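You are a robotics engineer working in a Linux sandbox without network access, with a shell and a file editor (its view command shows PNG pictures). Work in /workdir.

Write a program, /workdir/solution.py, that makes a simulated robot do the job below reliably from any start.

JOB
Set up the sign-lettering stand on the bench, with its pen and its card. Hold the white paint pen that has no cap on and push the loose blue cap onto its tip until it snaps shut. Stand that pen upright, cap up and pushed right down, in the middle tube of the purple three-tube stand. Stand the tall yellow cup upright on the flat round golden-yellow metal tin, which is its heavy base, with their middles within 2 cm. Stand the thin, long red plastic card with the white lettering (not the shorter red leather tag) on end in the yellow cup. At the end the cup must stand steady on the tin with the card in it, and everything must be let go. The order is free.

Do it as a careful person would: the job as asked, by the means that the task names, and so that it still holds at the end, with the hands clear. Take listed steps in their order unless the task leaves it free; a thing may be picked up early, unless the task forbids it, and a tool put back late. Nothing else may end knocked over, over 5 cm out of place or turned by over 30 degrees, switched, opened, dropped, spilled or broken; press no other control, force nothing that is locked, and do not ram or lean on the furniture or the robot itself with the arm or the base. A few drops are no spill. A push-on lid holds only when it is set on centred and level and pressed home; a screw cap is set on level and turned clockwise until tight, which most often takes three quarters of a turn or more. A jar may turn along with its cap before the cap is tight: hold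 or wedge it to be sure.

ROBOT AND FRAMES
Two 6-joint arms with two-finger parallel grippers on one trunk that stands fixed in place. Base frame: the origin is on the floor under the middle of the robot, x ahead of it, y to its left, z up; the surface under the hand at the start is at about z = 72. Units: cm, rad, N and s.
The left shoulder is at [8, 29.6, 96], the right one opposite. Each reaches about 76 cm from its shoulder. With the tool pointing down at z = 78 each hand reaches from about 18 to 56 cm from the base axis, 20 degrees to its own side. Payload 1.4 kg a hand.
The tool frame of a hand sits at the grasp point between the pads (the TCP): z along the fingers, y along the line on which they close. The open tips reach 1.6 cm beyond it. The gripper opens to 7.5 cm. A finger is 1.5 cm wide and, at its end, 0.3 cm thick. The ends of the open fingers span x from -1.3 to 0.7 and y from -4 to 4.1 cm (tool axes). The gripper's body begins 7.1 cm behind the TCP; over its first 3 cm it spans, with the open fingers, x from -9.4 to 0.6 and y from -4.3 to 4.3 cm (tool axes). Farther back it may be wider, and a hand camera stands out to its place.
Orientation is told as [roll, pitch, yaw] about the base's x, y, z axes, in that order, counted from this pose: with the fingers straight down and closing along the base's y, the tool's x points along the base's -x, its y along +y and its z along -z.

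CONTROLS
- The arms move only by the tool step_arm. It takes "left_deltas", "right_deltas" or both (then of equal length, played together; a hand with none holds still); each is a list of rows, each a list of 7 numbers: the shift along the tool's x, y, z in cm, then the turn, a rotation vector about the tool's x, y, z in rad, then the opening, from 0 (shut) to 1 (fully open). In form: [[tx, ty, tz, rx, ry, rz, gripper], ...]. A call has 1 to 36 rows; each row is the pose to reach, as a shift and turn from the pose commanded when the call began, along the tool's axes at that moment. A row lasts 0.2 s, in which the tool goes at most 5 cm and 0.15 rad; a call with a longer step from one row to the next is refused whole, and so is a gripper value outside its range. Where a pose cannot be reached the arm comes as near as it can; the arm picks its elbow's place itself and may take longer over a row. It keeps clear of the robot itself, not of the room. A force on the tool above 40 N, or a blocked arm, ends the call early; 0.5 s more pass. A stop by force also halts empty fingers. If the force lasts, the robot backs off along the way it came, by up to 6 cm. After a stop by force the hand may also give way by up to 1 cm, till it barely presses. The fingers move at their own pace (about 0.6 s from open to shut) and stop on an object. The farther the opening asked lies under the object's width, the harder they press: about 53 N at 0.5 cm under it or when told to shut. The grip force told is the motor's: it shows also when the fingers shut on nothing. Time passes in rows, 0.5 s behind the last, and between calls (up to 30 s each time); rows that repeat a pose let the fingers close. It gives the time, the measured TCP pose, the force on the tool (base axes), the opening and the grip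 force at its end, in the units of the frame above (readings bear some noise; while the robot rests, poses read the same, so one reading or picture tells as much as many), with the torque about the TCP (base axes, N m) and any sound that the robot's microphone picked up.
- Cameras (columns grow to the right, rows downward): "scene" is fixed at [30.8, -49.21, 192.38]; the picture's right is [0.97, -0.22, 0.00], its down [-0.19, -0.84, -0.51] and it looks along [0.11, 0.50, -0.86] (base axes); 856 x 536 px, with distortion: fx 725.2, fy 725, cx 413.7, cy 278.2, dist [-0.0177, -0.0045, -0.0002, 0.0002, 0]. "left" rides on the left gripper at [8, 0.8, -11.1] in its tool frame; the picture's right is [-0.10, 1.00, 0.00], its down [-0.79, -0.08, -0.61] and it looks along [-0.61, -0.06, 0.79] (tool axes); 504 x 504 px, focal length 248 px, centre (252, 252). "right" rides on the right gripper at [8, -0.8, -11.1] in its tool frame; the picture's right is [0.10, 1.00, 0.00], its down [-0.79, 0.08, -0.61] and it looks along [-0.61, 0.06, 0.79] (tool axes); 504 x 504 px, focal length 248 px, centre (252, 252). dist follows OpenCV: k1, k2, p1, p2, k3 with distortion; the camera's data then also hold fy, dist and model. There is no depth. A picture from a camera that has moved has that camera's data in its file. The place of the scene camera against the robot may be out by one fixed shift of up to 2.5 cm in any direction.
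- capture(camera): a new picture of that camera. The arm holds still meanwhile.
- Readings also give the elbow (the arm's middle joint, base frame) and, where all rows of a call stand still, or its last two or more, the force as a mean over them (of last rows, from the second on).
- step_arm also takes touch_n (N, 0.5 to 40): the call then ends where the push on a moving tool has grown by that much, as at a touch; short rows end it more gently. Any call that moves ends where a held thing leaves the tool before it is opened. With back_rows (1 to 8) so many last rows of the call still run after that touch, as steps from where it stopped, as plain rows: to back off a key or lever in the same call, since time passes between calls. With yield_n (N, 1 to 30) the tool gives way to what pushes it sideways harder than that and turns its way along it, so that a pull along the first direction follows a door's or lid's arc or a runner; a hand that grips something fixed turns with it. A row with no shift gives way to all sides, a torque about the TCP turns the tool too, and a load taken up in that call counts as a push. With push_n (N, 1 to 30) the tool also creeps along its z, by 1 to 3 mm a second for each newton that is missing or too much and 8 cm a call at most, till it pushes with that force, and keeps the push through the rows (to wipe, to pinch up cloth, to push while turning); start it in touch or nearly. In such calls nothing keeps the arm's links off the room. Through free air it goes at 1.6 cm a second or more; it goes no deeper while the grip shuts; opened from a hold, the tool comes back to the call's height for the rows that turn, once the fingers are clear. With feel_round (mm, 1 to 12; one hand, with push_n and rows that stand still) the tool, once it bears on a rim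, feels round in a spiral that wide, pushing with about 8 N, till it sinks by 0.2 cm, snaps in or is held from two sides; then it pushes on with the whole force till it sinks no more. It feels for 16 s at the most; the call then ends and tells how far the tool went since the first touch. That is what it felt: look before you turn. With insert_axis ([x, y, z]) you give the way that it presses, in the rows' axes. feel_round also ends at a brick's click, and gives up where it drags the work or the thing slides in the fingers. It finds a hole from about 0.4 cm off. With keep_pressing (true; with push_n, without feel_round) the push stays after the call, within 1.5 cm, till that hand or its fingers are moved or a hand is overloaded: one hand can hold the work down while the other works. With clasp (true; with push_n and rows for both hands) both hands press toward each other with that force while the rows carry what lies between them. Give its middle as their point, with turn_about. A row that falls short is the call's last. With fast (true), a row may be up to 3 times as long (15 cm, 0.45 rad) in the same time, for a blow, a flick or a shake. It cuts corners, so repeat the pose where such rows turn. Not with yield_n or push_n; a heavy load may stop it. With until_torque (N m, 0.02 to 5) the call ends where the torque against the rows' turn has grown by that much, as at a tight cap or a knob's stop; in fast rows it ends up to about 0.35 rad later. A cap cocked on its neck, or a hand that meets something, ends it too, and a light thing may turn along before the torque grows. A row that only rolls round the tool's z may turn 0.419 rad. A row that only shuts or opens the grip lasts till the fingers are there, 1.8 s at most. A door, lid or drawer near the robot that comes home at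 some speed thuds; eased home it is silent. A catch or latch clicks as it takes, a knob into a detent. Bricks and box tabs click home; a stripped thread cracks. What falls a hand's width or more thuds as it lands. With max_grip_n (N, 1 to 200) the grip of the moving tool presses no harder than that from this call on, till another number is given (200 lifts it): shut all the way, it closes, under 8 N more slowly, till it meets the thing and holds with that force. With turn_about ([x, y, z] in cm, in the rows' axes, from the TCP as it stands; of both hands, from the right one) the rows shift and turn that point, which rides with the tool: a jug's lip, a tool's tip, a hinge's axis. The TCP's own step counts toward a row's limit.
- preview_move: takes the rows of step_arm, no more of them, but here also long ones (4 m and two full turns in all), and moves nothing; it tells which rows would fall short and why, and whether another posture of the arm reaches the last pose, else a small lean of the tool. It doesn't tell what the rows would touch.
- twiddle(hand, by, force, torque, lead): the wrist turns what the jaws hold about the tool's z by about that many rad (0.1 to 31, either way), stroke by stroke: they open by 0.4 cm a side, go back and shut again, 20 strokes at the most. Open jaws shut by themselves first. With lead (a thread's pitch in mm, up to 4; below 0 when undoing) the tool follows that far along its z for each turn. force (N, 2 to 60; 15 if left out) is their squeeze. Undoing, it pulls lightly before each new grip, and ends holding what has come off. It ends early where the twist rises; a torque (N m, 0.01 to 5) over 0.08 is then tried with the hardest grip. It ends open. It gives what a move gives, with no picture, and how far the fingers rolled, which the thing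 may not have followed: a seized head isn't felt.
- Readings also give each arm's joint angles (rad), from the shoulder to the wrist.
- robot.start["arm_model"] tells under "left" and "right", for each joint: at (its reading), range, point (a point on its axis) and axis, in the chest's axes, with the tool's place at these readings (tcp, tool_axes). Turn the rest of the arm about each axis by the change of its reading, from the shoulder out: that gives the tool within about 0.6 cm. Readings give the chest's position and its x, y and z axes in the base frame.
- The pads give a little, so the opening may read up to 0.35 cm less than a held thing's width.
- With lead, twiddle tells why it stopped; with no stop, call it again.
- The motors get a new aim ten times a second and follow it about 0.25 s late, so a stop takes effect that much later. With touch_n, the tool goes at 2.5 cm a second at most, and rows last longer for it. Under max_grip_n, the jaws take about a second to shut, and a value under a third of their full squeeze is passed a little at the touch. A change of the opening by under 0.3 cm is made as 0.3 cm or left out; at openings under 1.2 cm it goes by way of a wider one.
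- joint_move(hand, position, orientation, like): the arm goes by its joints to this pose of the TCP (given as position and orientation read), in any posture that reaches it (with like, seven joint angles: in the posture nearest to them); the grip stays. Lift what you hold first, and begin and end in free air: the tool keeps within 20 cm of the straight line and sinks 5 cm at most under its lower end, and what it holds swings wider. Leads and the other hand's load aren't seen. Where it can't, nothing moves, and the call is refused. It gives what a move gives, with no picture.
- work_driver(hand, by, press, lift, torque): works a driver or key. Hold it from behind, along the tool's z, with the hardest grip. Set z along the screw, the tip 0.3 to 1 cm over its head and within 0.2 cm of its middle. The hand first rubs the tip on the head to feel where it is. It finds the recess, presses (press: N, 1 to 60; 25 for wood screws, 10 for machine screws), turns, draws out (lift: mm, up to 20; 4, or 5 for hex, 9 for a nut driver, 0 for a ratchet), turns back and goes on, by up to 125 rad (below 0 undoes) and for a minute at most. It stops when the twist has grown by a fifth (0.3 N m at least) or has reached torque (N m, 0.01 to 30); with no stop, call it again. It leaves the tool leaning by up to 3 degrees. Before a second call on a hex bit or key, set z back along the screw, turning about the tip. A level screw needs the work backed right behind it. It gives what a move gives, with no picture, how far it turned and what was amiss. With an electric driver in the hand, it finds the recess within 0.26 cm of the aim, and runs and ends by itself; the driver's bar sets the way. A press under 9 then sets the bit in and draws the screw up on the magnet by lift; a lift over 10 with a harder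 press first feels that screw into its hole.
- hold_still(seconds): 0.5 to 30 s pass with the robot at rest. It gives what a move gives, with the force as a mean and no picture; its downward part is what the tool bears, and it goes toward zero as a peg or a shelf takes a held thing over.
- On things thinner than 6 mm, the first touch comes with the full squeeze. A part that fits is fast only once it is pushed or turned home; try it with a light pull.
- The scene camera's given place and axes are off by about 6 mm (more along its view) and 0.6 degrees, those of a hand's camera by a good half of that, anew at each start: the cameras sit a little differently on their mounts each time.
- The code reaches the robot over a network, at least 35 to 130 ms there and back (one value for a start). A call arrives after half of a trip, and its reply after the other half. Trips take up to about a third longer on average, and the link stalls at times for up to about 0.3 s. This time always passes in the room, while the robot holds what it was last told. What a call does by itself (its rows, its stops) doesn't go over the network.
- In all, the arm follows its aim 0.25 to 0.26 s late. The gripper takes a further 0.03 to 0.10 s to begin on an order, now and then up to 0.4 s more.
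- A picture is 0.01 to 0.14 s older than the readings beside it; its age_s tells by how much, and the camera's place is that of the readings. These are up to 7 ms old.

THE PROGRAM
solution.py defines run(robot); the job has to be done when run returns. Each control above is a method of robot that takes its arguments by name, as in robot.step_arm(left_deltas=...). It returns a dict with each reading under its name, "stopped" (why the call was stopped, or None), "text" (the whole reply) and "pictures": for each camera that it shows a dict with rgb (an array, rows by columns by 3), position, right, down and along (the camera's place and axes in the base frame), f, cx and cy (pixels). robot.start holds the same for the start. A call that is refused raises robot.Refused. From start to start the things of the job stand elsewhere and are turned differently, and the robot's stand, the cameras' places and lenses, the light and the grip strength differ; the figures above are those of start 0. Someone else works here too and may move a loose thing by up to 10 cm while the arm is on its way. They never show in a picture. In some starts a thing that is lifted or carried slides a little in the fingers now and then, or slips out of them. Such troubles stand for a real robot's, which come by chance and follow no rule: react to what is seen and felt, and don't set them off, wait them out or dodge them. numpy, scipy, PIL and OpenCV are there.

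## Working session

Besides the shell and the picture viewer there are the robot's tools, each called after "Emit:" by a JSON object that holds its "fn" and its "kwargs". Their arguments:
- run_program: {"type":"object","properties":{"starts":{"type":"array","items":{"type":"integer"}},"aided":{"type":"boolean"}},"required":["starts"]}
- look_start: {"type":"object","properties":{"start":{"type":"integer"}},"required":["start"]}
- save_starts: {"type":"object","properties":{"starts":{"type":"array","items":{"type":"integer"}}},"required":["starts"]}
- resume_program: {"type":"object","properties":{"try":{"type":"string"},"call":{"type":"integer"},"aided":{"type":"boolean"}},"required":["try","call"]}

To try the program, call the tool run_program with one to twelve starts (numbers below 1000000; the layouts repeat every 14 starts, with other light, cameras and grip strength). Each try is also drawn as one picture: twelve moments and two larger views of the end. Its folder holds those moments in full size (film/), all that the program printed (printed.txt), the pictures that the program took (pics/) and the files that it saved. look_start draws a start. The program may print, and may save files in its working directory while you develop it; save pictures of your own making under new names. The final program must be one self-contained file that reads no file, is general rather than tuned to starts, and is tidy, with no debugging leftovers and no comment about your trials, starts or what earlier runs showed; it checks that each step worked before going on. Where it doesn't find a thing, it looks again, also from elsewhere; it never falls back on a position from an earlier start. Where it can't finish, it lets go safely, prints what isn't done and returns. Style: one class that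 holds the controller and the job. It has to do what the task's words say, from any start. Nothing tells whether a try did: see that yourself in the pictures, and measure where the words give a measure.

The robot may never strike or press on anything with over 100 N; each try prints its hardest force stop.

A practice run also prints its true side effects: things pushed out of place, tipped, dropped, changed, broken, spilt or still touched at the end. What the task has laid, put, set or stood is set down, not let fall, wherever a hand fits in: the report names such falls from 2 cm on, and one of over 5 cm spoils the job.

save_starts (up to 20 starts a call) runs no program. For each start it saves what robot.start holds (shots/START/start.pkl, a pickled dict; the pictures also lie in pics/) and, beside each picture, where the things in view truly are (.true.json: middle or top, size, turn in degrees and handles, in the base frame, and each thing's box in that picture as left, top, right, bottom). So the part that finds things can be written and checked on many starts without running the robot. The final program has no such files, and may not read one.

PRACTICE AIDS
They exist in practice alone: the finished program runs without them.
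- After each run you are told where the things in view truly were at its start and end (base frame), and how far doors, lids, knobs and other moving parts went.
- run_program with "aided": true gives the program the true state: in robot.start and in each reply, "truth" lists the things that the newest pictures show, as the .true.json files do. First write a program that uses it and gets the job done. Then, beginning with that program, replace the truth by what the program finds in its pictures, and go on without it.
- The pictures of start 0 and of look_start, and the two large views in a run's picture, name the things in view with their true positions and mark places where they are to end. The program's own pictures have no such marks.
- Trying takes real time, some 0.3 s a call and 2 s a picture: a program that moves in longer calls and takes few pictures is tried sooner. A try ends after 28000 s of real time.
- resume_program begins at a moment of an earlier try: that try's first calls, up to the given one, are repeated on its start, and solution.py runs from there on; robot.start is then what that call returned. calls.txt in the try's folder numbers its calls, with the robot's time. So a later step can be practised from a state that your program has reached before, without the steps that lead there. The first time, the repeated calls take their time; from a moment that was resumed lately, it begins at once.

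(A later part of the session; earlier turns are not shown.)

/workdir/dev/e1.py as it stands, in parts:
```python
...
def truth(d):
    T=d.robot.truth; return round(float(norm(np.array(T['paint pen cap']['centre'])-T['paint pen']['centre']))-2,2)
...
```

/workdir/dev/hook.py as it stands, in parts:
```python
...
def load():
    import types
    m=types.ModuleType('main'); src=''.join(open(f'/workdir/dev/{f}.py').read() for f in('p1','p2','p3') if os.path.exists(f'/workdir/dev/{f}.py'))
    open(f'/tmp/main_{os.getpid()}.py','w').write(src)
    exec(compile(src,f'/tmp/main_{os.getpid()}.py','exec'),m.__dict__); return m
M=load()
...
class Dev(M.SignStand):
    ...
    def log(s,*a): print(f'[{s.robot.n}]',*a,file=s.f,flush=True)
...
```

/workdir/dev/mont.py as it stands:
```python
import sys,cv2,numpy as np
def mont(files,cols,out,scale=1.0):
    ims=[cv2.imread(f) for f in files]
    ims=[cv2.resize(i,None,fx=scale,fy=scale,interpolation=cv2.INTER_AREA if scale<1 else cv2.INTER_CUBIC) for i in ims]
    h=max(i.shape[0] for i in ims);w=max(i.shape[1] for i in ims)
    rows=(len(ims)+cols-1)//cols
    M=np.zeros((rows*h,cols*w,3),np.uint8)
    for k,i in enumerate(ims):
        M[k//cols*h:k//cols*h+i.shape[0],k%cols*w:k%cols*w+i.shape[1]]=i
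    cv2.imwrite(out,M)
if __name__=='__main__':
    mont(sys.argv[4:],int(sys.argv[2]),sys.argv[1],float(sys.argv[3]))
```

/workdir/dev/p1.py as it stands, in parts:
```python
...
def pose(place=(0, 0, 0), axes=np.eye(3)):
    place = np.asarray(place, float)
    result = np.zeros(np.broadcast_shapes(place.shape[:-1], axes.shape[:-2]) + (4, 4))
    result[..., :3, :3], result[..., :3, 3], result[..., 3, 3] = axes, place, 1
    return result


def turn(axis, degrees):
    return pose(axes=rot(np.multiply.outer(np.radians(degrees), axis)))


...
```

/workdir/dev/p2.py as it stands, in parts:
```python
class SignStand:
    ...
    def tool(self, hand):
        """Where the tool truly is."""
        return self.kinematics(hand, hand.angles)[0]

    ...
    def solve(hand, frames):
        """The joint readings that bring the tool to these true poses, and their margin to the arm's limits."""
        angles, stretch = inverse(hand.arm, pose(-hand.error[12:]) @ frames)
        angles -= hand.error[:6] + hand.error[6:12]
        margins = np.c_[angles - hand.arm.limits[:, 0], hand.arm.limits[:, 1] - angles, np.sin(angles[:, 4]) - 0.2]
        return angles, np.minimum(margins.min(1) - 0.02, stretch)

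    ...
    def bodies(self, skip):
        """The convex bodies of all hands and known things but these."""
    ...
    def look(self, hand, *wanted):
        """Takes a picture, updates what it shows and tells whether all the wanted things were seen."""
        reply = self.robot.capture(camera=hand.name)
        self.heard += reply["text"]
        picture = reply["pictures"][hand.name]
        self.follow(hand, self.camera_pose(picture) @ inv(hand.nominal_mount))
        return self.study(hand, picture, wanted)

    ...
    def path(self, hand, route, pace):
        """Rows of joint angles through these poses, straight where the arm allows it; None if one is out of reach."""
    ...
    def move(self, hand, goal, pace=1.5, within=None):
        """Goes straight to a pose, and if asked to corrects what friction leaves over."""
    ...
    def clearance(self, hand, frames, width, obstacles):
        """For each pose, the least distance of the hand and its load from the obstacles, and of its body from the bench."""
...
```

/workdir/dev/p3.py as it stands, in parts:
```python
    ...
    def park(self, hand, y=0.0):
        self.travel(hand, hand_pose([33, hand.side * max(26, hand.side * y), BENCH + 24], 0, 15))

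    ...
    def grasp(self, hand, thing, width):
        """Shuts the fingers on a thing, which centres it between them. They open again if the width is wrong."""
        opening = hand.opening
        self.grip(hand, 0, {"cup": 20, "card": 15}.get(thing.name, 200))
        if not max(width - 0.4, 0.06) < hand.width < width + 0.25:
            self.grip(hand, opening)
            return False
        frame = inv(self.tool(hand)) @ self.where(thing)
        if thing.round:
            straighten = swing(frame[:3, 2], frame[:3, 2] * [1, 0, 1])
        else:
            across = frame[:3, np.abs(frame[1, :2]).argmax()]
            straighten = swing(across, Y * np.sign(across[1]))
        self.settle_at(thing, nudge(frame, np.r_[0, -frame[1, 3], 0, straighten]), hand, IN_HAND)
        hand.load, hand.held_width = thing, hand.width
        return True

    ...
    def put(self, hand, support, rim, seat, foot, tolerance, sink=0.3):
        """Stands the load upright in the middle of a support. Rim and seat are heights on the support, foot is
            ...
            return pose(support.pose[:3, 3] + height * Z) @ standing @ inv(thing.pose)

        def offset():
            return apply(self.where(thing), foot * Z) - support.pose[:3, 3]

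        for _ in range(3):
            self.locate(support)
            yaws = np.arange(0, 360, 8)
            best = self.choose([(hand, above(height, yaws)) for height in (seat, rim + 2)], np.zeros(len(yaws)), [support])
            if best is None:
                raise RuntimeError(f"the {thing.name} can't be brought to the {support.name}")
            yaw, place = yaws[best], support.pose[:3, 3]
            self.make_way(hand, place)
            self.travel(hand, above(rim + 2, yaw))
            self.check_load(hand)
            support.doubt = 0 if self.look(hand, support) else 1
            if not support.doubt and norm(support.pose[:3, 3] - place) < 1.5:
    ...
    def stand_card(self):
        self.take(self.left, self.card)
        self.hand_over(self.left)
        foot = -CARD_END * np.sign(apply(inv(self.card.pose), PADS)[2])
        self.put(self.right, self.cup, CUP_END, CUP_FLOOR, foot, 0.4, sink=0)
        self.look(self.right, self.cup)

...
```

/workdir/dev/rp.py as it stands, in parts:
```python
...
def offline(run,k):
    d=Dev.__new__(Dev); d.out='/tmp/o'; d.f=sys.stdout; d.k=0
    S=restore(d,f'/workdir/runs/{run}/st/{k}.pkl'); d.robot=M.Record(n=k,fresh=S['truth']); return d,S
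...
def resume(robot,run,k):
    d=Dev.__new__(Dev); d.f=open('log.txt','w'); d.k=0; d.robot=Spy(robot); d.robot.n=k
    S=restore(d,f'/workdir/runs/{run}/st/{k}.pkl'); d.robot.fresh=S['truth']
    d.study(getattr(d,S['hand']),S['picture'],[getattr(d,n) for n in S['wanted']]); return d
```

View /workdir/runs/010_start1/film.png

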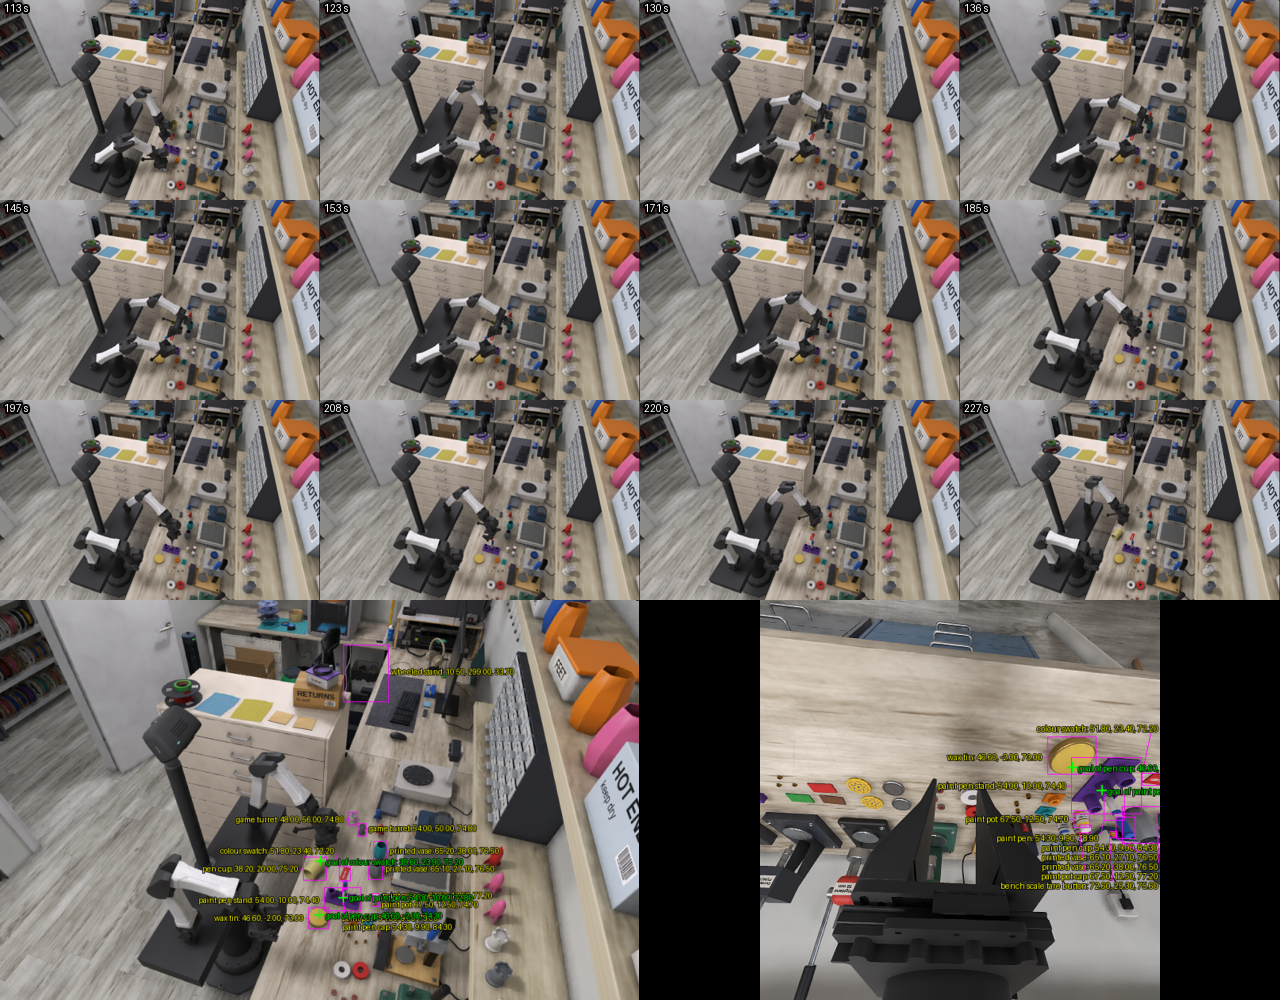

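```bash
cd /workdir; python3 dev/mont.py view/a.png 2 0.7 runs/010_start1/ov/{121,135,141,150,154}.jpg; cat runs/010_start1/printed.txt | head -5; tail -4 runs/010_start1/calls.txt; ls runs/010_start1/film
```

```text
Traceback (most recent call last):
152 220.1 s step_arm
153 221.5 s step_arm
154 221.7 s capture
155 227.1 s step_arm
00_113s.png
01_123s.png
02_130s.png
03_136s.png
04_145s.png
05_153s.png
06_171s.png
07_185s.png
08_197s.png
09_208s.png
10_220s.png
11_227s.png
```

View /workdir/view/a.png

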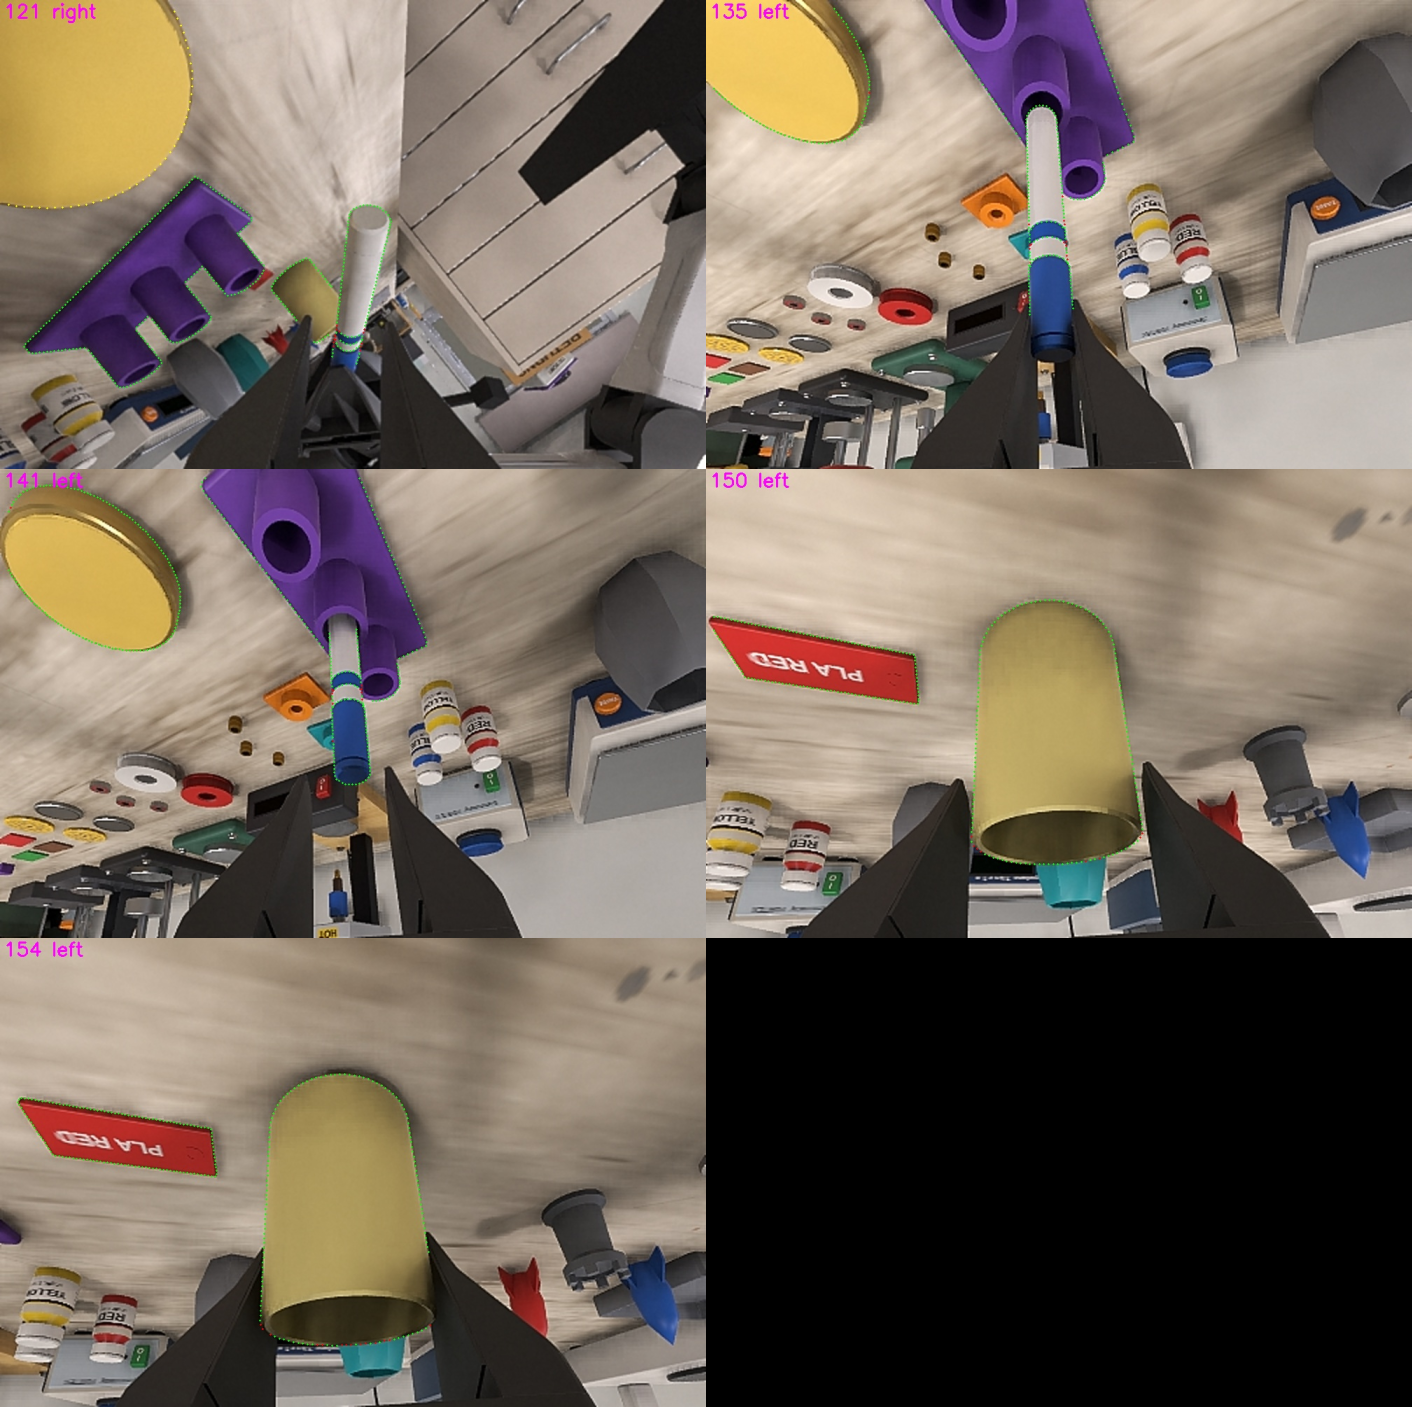

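```bash
cd /workdir; cat > solution.py <<'E'
import sys
sys.path.insert(0,'/workdir/dev')
import rp,numpy as np
from hook import M
def run(robot):
    d=rp.resume(robot,'010_start1',154); L=d.left
    for step in ([-3,0,1],[-3,-3,0],[-3,-3,0],[0,-3,0],[0,-3,0],[0,-3,0],[0,-3,0]):
        d.move(L,M.pose(step)@d.tool(L),pace=1.6); d.look(L,d.cup); d.log(d.cup.pose[:3,3],d.cup.pose[:3,2],L.width,d.robot.last['left_finger_force'],d.robot.truth['pen cup'])
    d.put(L,d.tin,M.TIN_END,M.TIN_END,-M.CUP_END,0.4); d.look(L,d.cup)
    d.stand_card()
    for h in d.hands: d.park(h)
E
```

```text
(no output)
```

Emit:
{"fn": "resume_program", "kwargs": {"try": "010_start1", "call": 154, "aided": true}}

```text
start 1: the program crashed; ended at 299 s after 56 calls; force stops 0; side effects: swatch is still touched; picture: runs/011_start1/film.png
truly, at the start (base frame, cm): paint pen middle [50.1, -9.9, 72.8], turned 91.0 degrees; paint pen stand middle well top [54.0, 10.0, 72.8], turned 0.0 degrees; pen cup middle [50.1, 33.3, 76.5], turned -119.0 degrees; wax tin middle [46.6, -2.0, 73.0], turned -165.0 degrees; colour swatch middle [51.8, 23.4, 72.2], turned -94.0 degrees; pen tub top [50.1, 33.3, 72.4], turned -119.0 degrees; wheeled stand middle [10.5, 299.0, 33.7], turned 0.0 degrees; paint pen cap middle [48.0, -28.0, 74.0], turned 0.0 degrees; badge front middle [61.2, -48.5, 72.3], turned -88.0 degrees; paint pen stand middle [54.0, 10.0, 74.4], turned 0.0 degrees; badge back middle [61.2, -40.0, 72.3], turned -88.0 degrees; leather key tag middle [63.0, -58.0, 72.2], turned -88.0 degrees; ball bearing middle [60.5, -28.5, 72.3], turned -92.0 degrees; printed vase middle [65.1, 27.1, 76.5], turned 20.0 degrees; badge front middle [68.0, -47.0, 72.3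], turned -95.0 degrees; game turret middle [54.0, 50.0, 74.8], turned -95.0 degrees
truly, at the end (base frame, cm): paint pen middle [54.3, 9.9, 78.9], turned 101.0 degrees; paint pen stand middle well top [54.0, 10.0, 72.8], turned 0.0 degrees; pen cup middle [46.6, -1.9, 78.5], turned -169.0 degrees; wax tin middle [46.6, -2.0, 73.0], turned -165.0 degrees; colour swatch middle [43.8, 13.3, 83.1], turned -118.0 degrees; pen tub top [46.6, -1.9, 74.4], turned -169.0 degrees; wheeled stand middle [10.5, 299.0, 33.7], turned 0.0 degrees; paint pen cap middle [54.3, 9.9, 84.3], turned 48.0 degrees; paint pen stand middle [54.0, 10.0, 74.4], turned 0.0 degrees; printed mount middle [61.0, 1.5, 72.9], turned -88.0 degrees; printed vase middle [65.1, 27.1, 76.5], turned 20.0 degrees; paint pot cap middle [67.5, 12.5, 77.2], turned -92.0 degrees; brass insert middle [60.5, -5.5, 72.6], turned -92.0 degrees; paint pot middle [67.5, 12.5, 74.7], turned -92.0 degrees; printed mount middle [67.0, 2.0, 72.9], turned -95.0 degrees; printed vase middle [65.2, 38.0, 76.5], turned 0.0 degrees
truly, parts that move: bench scale tare button slides from 0 (shut) to 3 (open) mm: -0 at the start, -0 to -0 on the way, -0 at the end; insert press power switch turns from 0 (shut) to 24 (open) degrees: -0 at the start, -0 to -0 on the way, -0 at the end
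Traceback (most recent call last):
  File "solution.py", line 10, in run
    d.stand_card()
    ~~~~~~~~~~~~^^
  File "/workdir/dev/hook.py", line 60, in f
    try: r=getattr(M.SignStand,name)(s,*a,**k)
           ~~~~~~~~~~~~~~~~~~~~~~~~~^^^^^^^^^^
  File "/tmp/main_2666.py", line 1077, in stand_card
    self.put(self.right, self.cup, CUP_END, CUP_FLOOR, foot, 0.4, sink=0)
    ~~~~~~~~^^^^^^^^^^^^^^^^^^^^^^^^^^^^^^^^^^^^^^^^^^^^^^^^^^^^^^^^^^^^^
  File "/workdir/dev/hook.py", line 60, in f
    try: r=getattr(M.SignStand,name)(s,*a,**k)
           ~~~~~~~~~~~~~~~~~~~~~~~~~^^^^^^^^^^
  File "/tmp/main_2666.py", line 918, in put
    raise RuntimeError(f"the {thing.name} can't be brought to the {support.name}")
RuntimeError: the card can't be brought to the cup
```

```bash
cd /workdir; sed 's/array//g; s/  */ /g' runs/011_start1/log.txt | cut -c1-260
```

```text
[154] look l ['cup'] True 0.1s cup q0.83 s0.9 m0[0.12 0.08 0.13] | card q1.00 s1.0 m1[ 0.27 0.02 -0.03]
[155] move left [46.7 33.2 81.1] err [-0.34 -0.02 -0.34] [ 0. 0.7 -0. ] F[4.0, -0.3, -1.9]
[156] look l ['cup'] True 0.1s stand? q1.00 s0.1 m-1 | cup q0.94 s0.9 m1637[0.13 0.09 0.16] | card q1.00 s1.0 m0[ 0.27 0.02 -0.03]
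[156] [ 2.08 -0. 3.53] [-0.48 0.01 -0.88] 6.21 18.4 {'name': 'pen cup', 'centre': [46.1, 33.0, 76.5], 'size': [6.4, 6.4, 9.0], 'yaw': -113.0, 'tilt': 0, 'foot_top_z': [72.0, 81.0]}
[157] move left [43.4 30.1 80.8] err [0.15 0.09 0.04] [ 0.4 -0.3 -0.2] F[4.6, 0.8, -1.5]
[158] look l ['cup'] True 0.1s stand? q0.95 s0.3 m-1 | cup q0.97 s0.9 m0[0.16 0.02 0.19] | card q1.00 s0.8 m1[ 0.27 0.02 -0.03]
[158] [ 2.07 -0. 3.56] [-0.47 0.01 -0.88] 6.21 18.1 {'name': 'pen cup', 'centre': [43.3, 30.3, 76.5], 'size': [6.4, 6.4, 9.0], 'yaw': -113.0, 'tilt': 1, 'foot_top_z': [72.0, 81.1]}
[159] move left [40.6 27.3 80.8] err [ 0.2 -0.03 0.03] [ 0. -0.3 -0.3] F[3.2, 0.3, -0.4]
[160] look l ['cup'] True 0.1s stand q1.00 s0.6 m2[ 0.18 -0.02 0.04] | cup q0.97 s0.9 m0[0. 0.11 0.14] | card q0.96 s0.4 m0[ 0.22 0.05 -0.03] | pen q0.82 s0.4 m8[0.12 0.02 0.08]
[160] [ 2.07 -0.01 3.58] [-0.47 0.01 -0.88] 6.21 18.3 {'name': 'pen cup', 'centre': [40.6, 27.3, 76.6], 'size': [6.4, 6.4, 9.0], 'yaw': -113.0, 'tilt': 1, 'foot_top_z': [72.0, 81.2]}
[161] move left [40.7 24.4 80.9] err [-0.1 -0. -0.07] [ 0.1 0.2 -0.3] F[-1.8, 2.3, 0.9]
[162] look l ['cup'] True 0.1s stand q1.00 s0.9 m0[ 0.18 -0.01 0.04] | cup q0.93 s0.9 m0[0.01 0.03 0.09] | pen q0.75 s0.5 m4[0.12 0.01 0.09]
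[162] [ 2.07 -0.01 3.58] [-0.47 0.01 -0.88] 6.21 17.7 {'name': 'pen cup', 'centre': [40.5, 24.4, 76.6], 'size': [6.4, 6.4, 9.0], 'yaw': -114.0, 'tilt': 1, 'foot_top_z': [72.0, 81.2]}
[163] move left [40.6 21.4 80.8] err [0.09 0.02 0.01] [ 0.3 -0.3 -0.1] F[-2.4, 2.5, 1.9]
[164] look l ['cup'] True 0.1s stand q0.97 s0.9 m1[ 0.18 -0.01 0.04] | cup q0.99 s0.9 m0[0.05 0.04 0.11] | pen q0.75 s0.3 m2[0.12 0.01 0.08]
[164] [ 2.07 -0.01 3.58] [-0.47 0.01 -0.88] 6.21 17.8 {'name': 'pen cup', 'centre': [40.6, 21.5, 76.6], 'size': [6.4, 6.4, 9.0], 'yaw': -114.0, 'tilt': 2, 'foot_top_z': [72.0, 81.2]}
[165] move left [40.7 18.5 80.8] err [-0.06 0.05 -0.02] [ 0.3 0.1 -0.1] F[-3.5, 3.4, 2.2]
[166] look l ['cup'] True 0.1s stand q0.97 s0.7 m0[ 0.18 -0.01 0.04] | tin? q1.00 s0.2 m-1 | cup q0.98 s0.9 m0[0.12 0.04 0.11]
[166] [ 2.07 -0.01 3.59] [-0.48 0.01 -0.88] 6.21 18.6 {'name': 'pen cup', 'centre': [40.5, 18.6, 76.6], 'size': [6.4, 6.4, 9.0], 'yaw': -114.0, 'tilt': 2, 'foot_top_z': [72.0, 81.3]}
[167] move left [40.7 15.5 80.8] err [-0.15 0.13 -0.11] [ 0. 0.3 -0.2] F[-2.5, 2.6, 0.3]
[168] look l ['cup'] True 0.1s stand q1.00 s0.4 m1[ 0.17 -0.01 0.04] | tin q1.00 s0.4 m3[ 0.2 -0.05 0.03] | cup q0.95 s0.9 m19[ 0.12 -0.01 0.03]
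[168] [ 2.08 -0. 3.56] [-0.48 0. -0.88] 6.2 17.5 {'name': 'pen cup', 'centre': [40.3, 15.8, 76.6], 'size': [6.4, 6.4, 9.0], 'yaw': -114.0, 'tilt': 2, 'foot_top_z': [72.0, 81.2]}
[170] travel left [46.9 -2.1 84.6] err [-0.16 0. -0.01] [-0. 0.5 0.2] F[-0.3, -0.8, 1.6]
[171] look l ['cup'] False 0.4s stand? q1.00 s0.3 m-1 | tin q0.97 s0.7 m0[ 0.2 -0.05 0.03] | cup? q0.47 s0.9 m-1 | pen? q0.70 s0.1 m-1
[172] look l ['tin'] True 0.1s stand? q1.00 s0.3 m-1 | tin q1.00 s0.7 m0[ 0.2 -0.05 0.03] | cup? q0.48 s1.0 m-1 | pen? q0.70 s0.1 m-1
[174] move left [46.9 -2.1 83.2] err [0.02 0.12 0.01] [ 0.1 0.1 -0.2] F[-1.0, -0.1, 0.8]
[175] look l ['tin', 'cup'] True 0.1s stand? q1.00 s0.3 m-1 | tin q1.00 s0.7 m0[ 0.2 -0.05 0.03] | cup q0.79 s0.7 m302[ 0.2 -0.01 -0.06] | pen? q0.67 s0.1 m-1
[176] move left [46.9 -2.2 82.9] err [-0.12 -0.06 0.28] [-0.2 -0.1 -0. ] F[-4.9, 4.7, 0.6]
[178] grip left 7.790000000000001 w 7.49 f 0.0
[179] move left [45.2 -0.9 87.2] err [-0.07 -0.02 -0.32] [0.2 0.2 0. ] F[3.9, -2.7, -0.2]
[179] release left 1.6 
[179] put left tin 1.0 1.0 -4.5 0.4 
[180] look l ['cup'] False 0.3s stand q1.00 s0.4 m4[ 0.17 -0.01 0.04] | tin q0.98 s0.7 m1[ 0.2 -0.04 0.03] | cup? q0.45 s1.0 m-1 | pen? q0.71 s0.5 m-1
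[181] grip left 4.95 w 5.09 f 0.0
[182] travel left [52.3 28.3 80.3] err [ 0.03 -0.11 0.18] [-0.3 -0.5 0.4] F[-0.2, -0.8, 1.6]
[183] look l ['card'] True 0.1s stand q0.98 s0.6 m2[ 0.18 -0.01 0.03] | tin q1.00 s0.4 m5[ 0.2 -0.04 0.03] | card q1.00 s1.0 m2[ 0.2 0.06 -0.04] | pen? q1.07 s0.2 m-1
[188] move left [52.3 27.3 77.5] err [-0.06 0.14 -0.12] [0. 0.1 0. ] F[1.4, 0.3, -2.6]
[189] look l ['card'] True 0.1s stand q0.97 s0.4 m1[ 0.18 -0.01 0.03] | card q1.00 s1.0 m2[ 0.2 0.06 -0.03]
[191] move left [52.2 26.1 74.4] err [-0.11 -0.03 0. ] [ 0. 0.3 -0. ] F[-3.7, 0.6, 0.6]
[192] look l ['card'] True 0.1s stand? q0.97 s0.3 m-1 | card q1.00 s1.0 m1[ 0.2 0.06 -0.04]
[193] move left [52.2 25.9 73.6] err [-0.12 0.01 0.09] [-0. 0. 0.] F[-0.1, 0.5, 2.0]
[194] grip left 0 15 w 2.92 f 16.0
[195] move left [52. 25.9 75.1] err [-0.31 0.02 -0.44] [ 0.1 0.7 -0. ] F[0.3, 0.5, -2.8]
[196] look l ['card'] True 0.1s stand? q0.87 s0.3 m-1 | card q1.00 s0.8 m0[0.16 0.04 0. ]
[196] take left card 
[197] grip right 2.3 w 2.34 f 0.1
[198] travel left [44. 16.2 83.5] err [-0.17 -0.01 -0.28] [0.3 0.7 0.1] F[0.7, 0.1, 2.3]
[199] look l ['card'] False 0.3s stand q1.00 s0.7 m1[ 0.17 -0.01 0.04] | tin q1.00 s0.4 m3[ 0.2 -0.03 0.03] | cup q0.93 s0.3 m0[ 0.2 -0.19 0. ] | card? q0.64 s0.8 m-1 | pen q0.97 s0.7 m3[0.14 0.01 0.08]
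[200] travel right [39. 5. 86.6] err [-0.13 -0.06 -0.18] [-0.4 0.5 0.1] F[-1.3, -2.0, 2.9]
[200] meet left -1.0 . 
[201] look r ['card'] True 0.1s stand q0.99 s0.9 m1[0.17 0.01 0.04] | cup? q0.76 s0.3 m-1 | card q0.91 s0.8 m13[ 0.09 0.07 -0.02] | pen q0.98 s0.7 m3[0.15 0.01 0.07]
[202] move right [40.1 7.8 84.4] err [ 0.01 -0.02 0.04] [-0. -0.2 -0.2] F[-0.6, -2.2, 3.2]
[203] look r ['card'] True 0.1s stand q0.82 s0.9 m4[0.16 0.01 0.04] | cup? q0.37 s0.1 m-1 | card q1.00 s0.8 m4[0.12 0.05 0.04] | pen q1.00 s0.6 m3[0.15 0. 0.07]
[204] move right [41.1 9. 84.3] err [-0.05 -0.02 0.08] [ 0.2 -0.4 -0.1] F[-1.7, -2.5, 2.0]
[205] look r ['card'] True 0.1s stand q0.99 s0.7 m2[0.16 0.01 0.04] | card q1.00 s0.8 m2[0.12 0.04 0.04] | pen q0.99 s0.6 m3[ 0.15 -0. 0.07]
[206] move right [42.3 10.6 84.1] err [0.03 0.03 0.17] [ 0.5 -0.5 -0.1] F[-1.4, -1.7, 2.9]
[207] grip right 0 15 w 0.35 f 18.7
[208] grip left 4.52 w 4.51 f 0.0
[209] move left [41.8 20.1 84.6] err [-0.09 -0.04 -0.09] [-0.1 0.1 -0.1] F[1.5, -2.6, -2.5]
[209] release left 
[210] look r ['card'] True 0.1s stand q0.94 s0.7 m1[0.16 0.01 0.04] | card q0.97 s0.7 m1[ 0.13 0.13 -0.01] | pen q0.98 s0.6 m3[ 0.15 -0. 0.08]
[210] hand_over left 
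[210] FAIL put right cup 4.5 -4.1 3.73 0.4 the card can't be brought to the cup
[210] FAIL stand_card the card can't be brought to the cup
```

```bash
cd /workdir; python3 dev/mont.py view/a.png 2 0.7 runs/011_start1/ov/{156,171,175,180,199,210}.jpg; python3 - <<'E'
import sys;sys.path.insert(0,'/workdir/dev')
from rp import *
for k in (168,171,172,175,180):
    S=pickle.load(open(f'runs/011_start1/st/{k}.pkl','rb')); print(k,S['truth']['pen cup'],S['hands'][0].width)
d,S=offline('011_start1',210)
print(d.card.pose, d.right.angles)
X,Y,Z=np.eye(3); yaws=np.arange(0,360,20)
for h in(-4.1,6.5):
    fr=M.pose(d.cup.pose[:3,3]+h*Z)@M.turn(Z,yaws)@M.turn(X,180)@M.pose(-3.73*Z)@M.inv(d.card.pose)
    a,m=d.solve(d.right,fr); print(m.round(2)); print(d.clearance(d.right,fr,0.35,d.bodies([d.cup,*d.hands,d.card])).round(1))
E
```

```text
168 {'name': 'pen cup', 'centre': [40.3, 15.8, 76.6], 'size': [6.4, 6.4, 9.0], 'yaw': -114.0, 'tilt': 2, 'foot_top_z': [72.0, 81.2]} 6.2
171 {'name': 'pen cup', 'centre': [46.3, -2.0, 79.8], 'size': [6.4, 6.4, 9.0], 'yaw': -169.0, 'tilt': 1, 'foot_top_z': [75.3, 84.4]} 6.19
172 {'name': 'pen cup', 'centre': [46.3, -2.0, 79.8], 'size': [6.4, 6.4, 9.0], 'yaw': -169.0, 'tilt': 1, 'foot_top_z': [75.3, 84.4]} 6.19
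175 {'name': 'pen cup', 'centre': [46.6, -1.9, 78.6], 'size': [6.4, 6.4, 9.0], 'yaw': -169.0, 'tilt': 1, 'foot_top_z': [74.0, 83.1]} 6.19
180 {'name': 'pen cup', 'centre': [46.6, -1.9, 78.5], 'size': [6.4, 6.4, 9.0], 'yaw': -169.0, 'tilt': 0, 'foot_top_z': [74.0, 83.0]} 7.49
[[-0.    0.96  0.28  0.53]
 [-1.   -0.   -0.    0.  ]
 [ 0.   -0.28  0.96  3.26]
 [ 0.    0.    0.    1.  ]] [ 0.73  0.88  2.1  -1.26  1.34  0.51]
[ 0.5   0.36  0.2  -0.01 -0.36 -0.7  -1.03 -0.84 -0.51 -0.16  0.14  0.3   0.45  0.57  0.65  0.68  0.66  0.6 ]
[0.4 0.4 0.4 0.4 0.4 0.4 0.4 0.4 0.4 0.4 0.4 0.4 0.4 0.4 0.4 0.4 0.4 0.4]
[ 0.06 -0.18 -0.3  -0.38 -0.46 -0.7  -1.03 -0.84 -0.51 -0.41 -0.33 -0.24  0.01  0.13  0.2   0.24  0.22  0.16]
[5. 5. 5. 5. 5. 5. 5. 5. 5. 5. 5. 5. 5. 5. 5. 5. 5. 5.]
```

View /workdir/view/a.png

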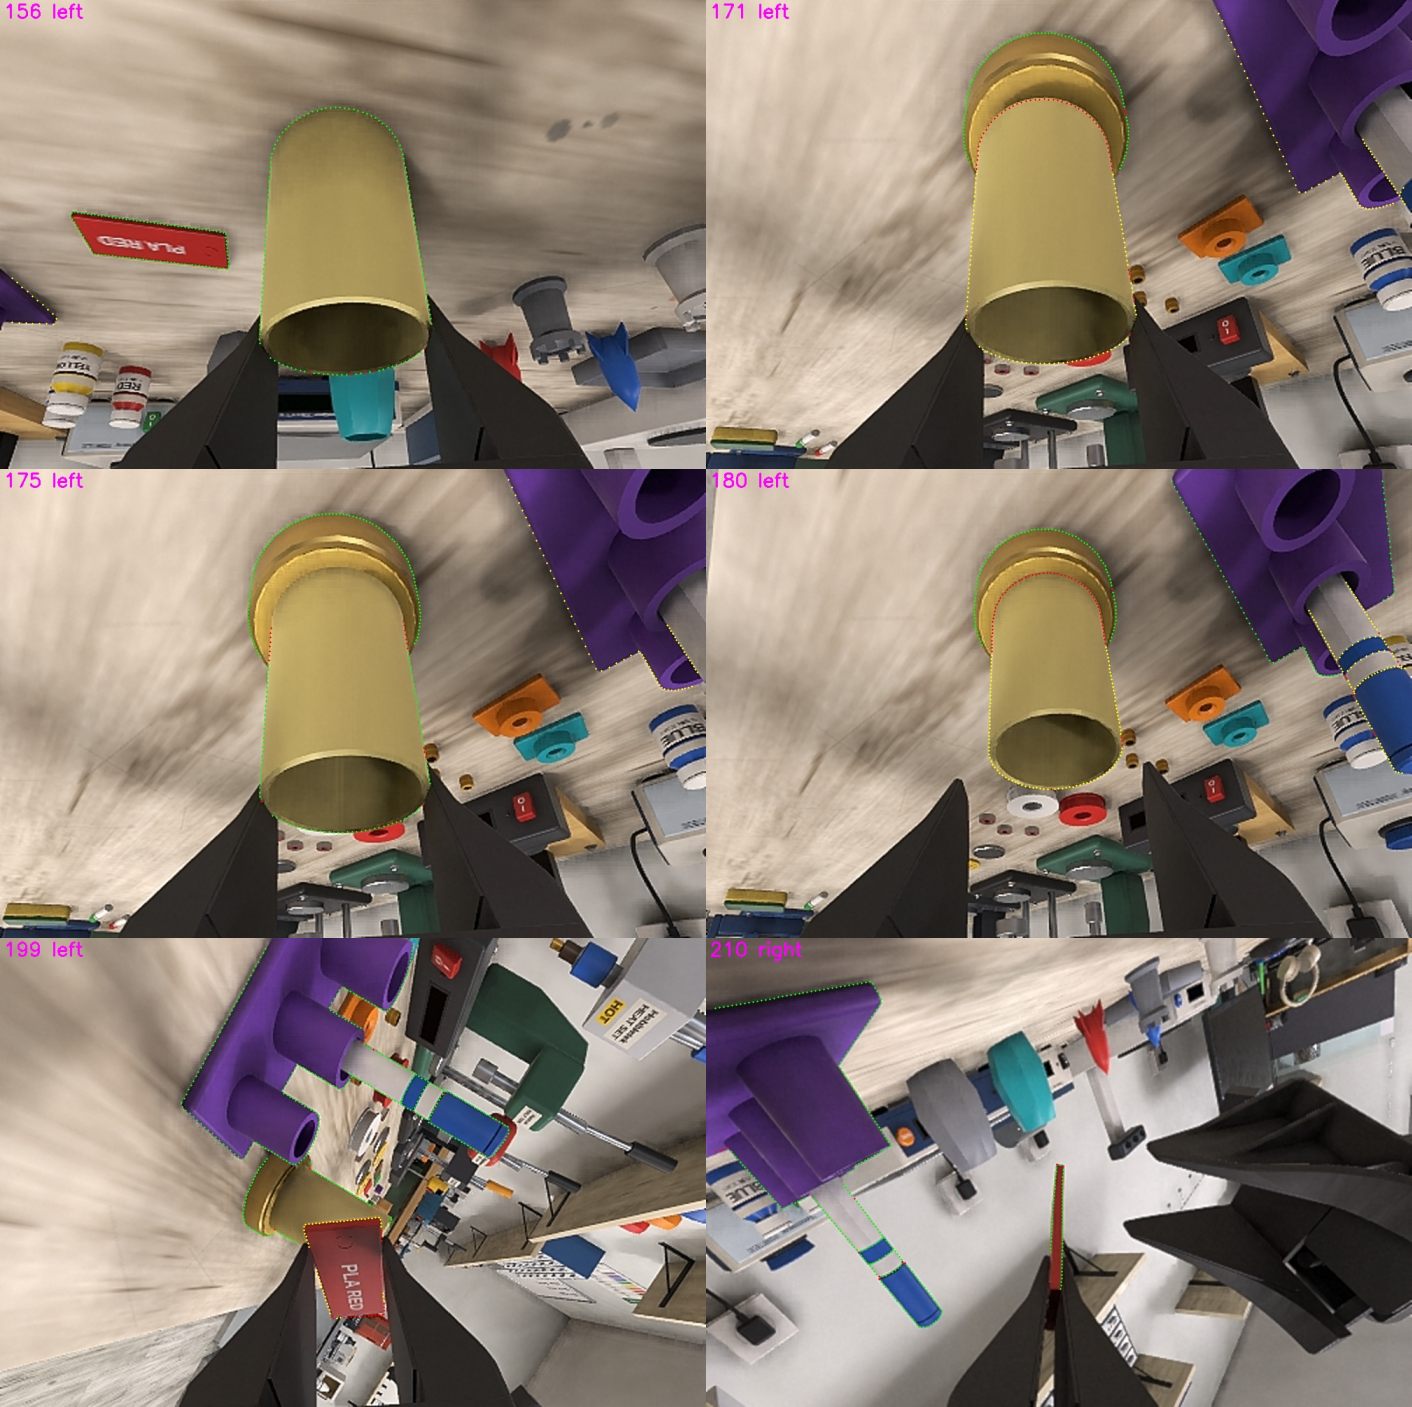

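```bash
cd /workdir; python3 - <<'E'
p=open('dev/p3.py').read()
p=p.replace("for height in (seat, rim + 2)]","for height in (seat + 1, rim + 2)]")
p=p.replace('{"cup": 20, "card": 15}.get(thing.name, 200)','25 if thing is self.card and width > 1 else 200')
open('dev/p3.py','w').write(p)
E
cat > solution.py <<'E'
import sys
sys.path.insert(0,'/workdir/dev')
import rp,numpy as np
from hook import M
def run(robot):
    d=rp.resume(robot,'010_start1',150); L=d.left
    d.move(L,d.tool(L)@M.pose([0,0,0.7]),pace=0.4); d.grasp(L,d.cup,6.4); d.move(L,M.pose([0,0,2.5])@d.tool(L),pace=0.8); d.look(L,d.cup)
    for step in ([-3,0,0],[-3,-3,0],[-3,-3,0],[0,-3,0],[0,-3,0],[0,-3,0],[0,-3,0]):
        d.move(L,M.pose(np.array(step)+[0,0,82-d.tool(L)[2,3]])@d.tool(L),pace=1.6); d.look(L,d.cup); d.log(d.cup.pose[:3,3],d.cup.pose[:3,2],L.width,d.robot.last['left_finger_force'],d.robot.truth['pen cup'])
    d.put(L,d.tin,M.TIN_END,M.TIN_END,-M.CUP_END,0.4); d.look(L,d.cup)
    d.stand_card()
    for h in d.hands: d.park(h)
E
```

```text
(no output)
```

Emit:
{"fn": "resume_program", "kwargs": {"try": "010_start1", "call": 150, "aided": true}}

```text
start 1: the program crashed; ended at 324 s after 74 calls; force stops 0; side effects: swatch is still touched; picture: runs/012_start1/film.png
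truly, at the start (base frame, cm): paint pen middle [50.1, -9.9, 72.8], turned 91.0 degrees; paint pen stand middle well top [54.0, 10.0, 72.8], turned 0.0 degrees; pen cup middle [50.1, 33.3, 76.5], turned -119.0 degrees; wax tin middle [46.6, -2.0, 73.0], turned -165.0 degrees; colour swatch middle [51.8, 23.4, 72.2], turned -94.0 degrees; pen tub top [50.1, 33.3, 72.4], turned -119.0 degrees; wheeled stand middle [10.5, 299.0, 33.7], turned 0.0 degrees; paint pen cap middle [48.0, -28.0, 74.0], turned 0.0 degrees; badge front middle [61.2, -48.5, 72.3], turned -88.0 degrees; paint pen stand middle [54.0, 10.0, 74.4], turned 0.0 degrees; badge back middle [61.2, -40.0, 72.3], turned -88.0 degrees; leather key tag middle [63.0, -58.0, 72.2], turned -88.0 degrees; ball bearing middle [60.5, -28.5, 72.3], turned -92.0 degrees; printed vase middle [65.1, 27.1, 76.5], turned 20.0 degrees; badge front middle [68.0, -47.0, 72.3], turned -95.0 degrees; game turret middle [54.0, 50.0, 74.8], turned -95.0 degrees
truly, at the end (base frame, cm): paint pen middle [54.3, 9.9, 78.9], turned 101.0 degrees; paint pen stand middle well top [54.0, 10.0, 72.8], turned 0.0 degrees; pen cup middle [47.3, -0.4, 78.5], turned 171.0 degrees; wax tin middle [46.6, -2.0, 73.0], turned -165.0 degrees; colour swatch middle [43.3, -16.8, 84.4], turned 14.0 degrees; pen tub top [47.3, -0.4, 74.4], turned 171.0 degrees; wheeled stand middle [10.5, 299.0, 33.7], turned 0.0 degrees; idler wheel middle [61.2, -20.0, 72.9], turned -88.0 degrees; brass insert middle [60.5, -5.5, 72.6], turned -92.0 degrees; ball bearing middle [60.5, -28.5, 72.3], turned -92.0 degrees; idler wheel middle [68.0, -18.0, 72.9], turned -95.0 degrees; paint pen cap middle [54.3, 9.9, 84.3], turned 46.0 degrees; ball bearing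 middle [64.5, -30.0, 72.3], turned -88.0 degrees; printed mount middle [61.0, 1.5, 72.9], turned -88.0 degrees; ball bearing middle [68.0, -28.0, 72.3], turned -95.0 degrees; paint pen stand middle [54.0, 10.0, 74.4], turned 0.0 degrees
truly, parts that move: bench scale tare button slides from 0 (shut) to 3 (open) mm: -0 at the start, -0 to -0 on the way, -0 at the end; insert press power switch turns from 0 (shut) to 24 (open) degrees: -0 at the start, -0 to -0 on the way, -0 at the end
Traceback (most recent call last):
  File "solution.py", line 11, in run
    d.stand_card()
    ~~~~~~~~~~~~^^
  File "/workdir/dev/hook.py", line 60, in f
    try: r=getattr(M.SignStand,name)(s,*a,**k)
           ~~~~~~~~~~~~~~~~~~~~~~~~~^^^^^^^^^^
  File "/tmp/main_2745.py", line 1077, in stand_card
    self.put(self.right, self.cup, CUP_END, CUP_FLOOR, foot, 0.4, sink=0)
    ~~~~~~~~^^^^^^^^^^^^^^^^^^^^^^^^^^^^^^^^^^^^^^^^^^^^^^^^^^^^^^^^^^^^^
  File "/workdir/dev/hook.py", line 60, in f
    try: r=getattr(M.SignStand,name)(s,*a,**k)
           ~~~~~~~~~~~~~~~~~~~~~~~~~^^^^^^^^^^
  File "/tmp/main_2745.py", line 918, in put
    raise RuntimeError(f"the {thing.name} can't be brought to the {support.name}")
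RuntimeError: the card can't be brought to the cup
```

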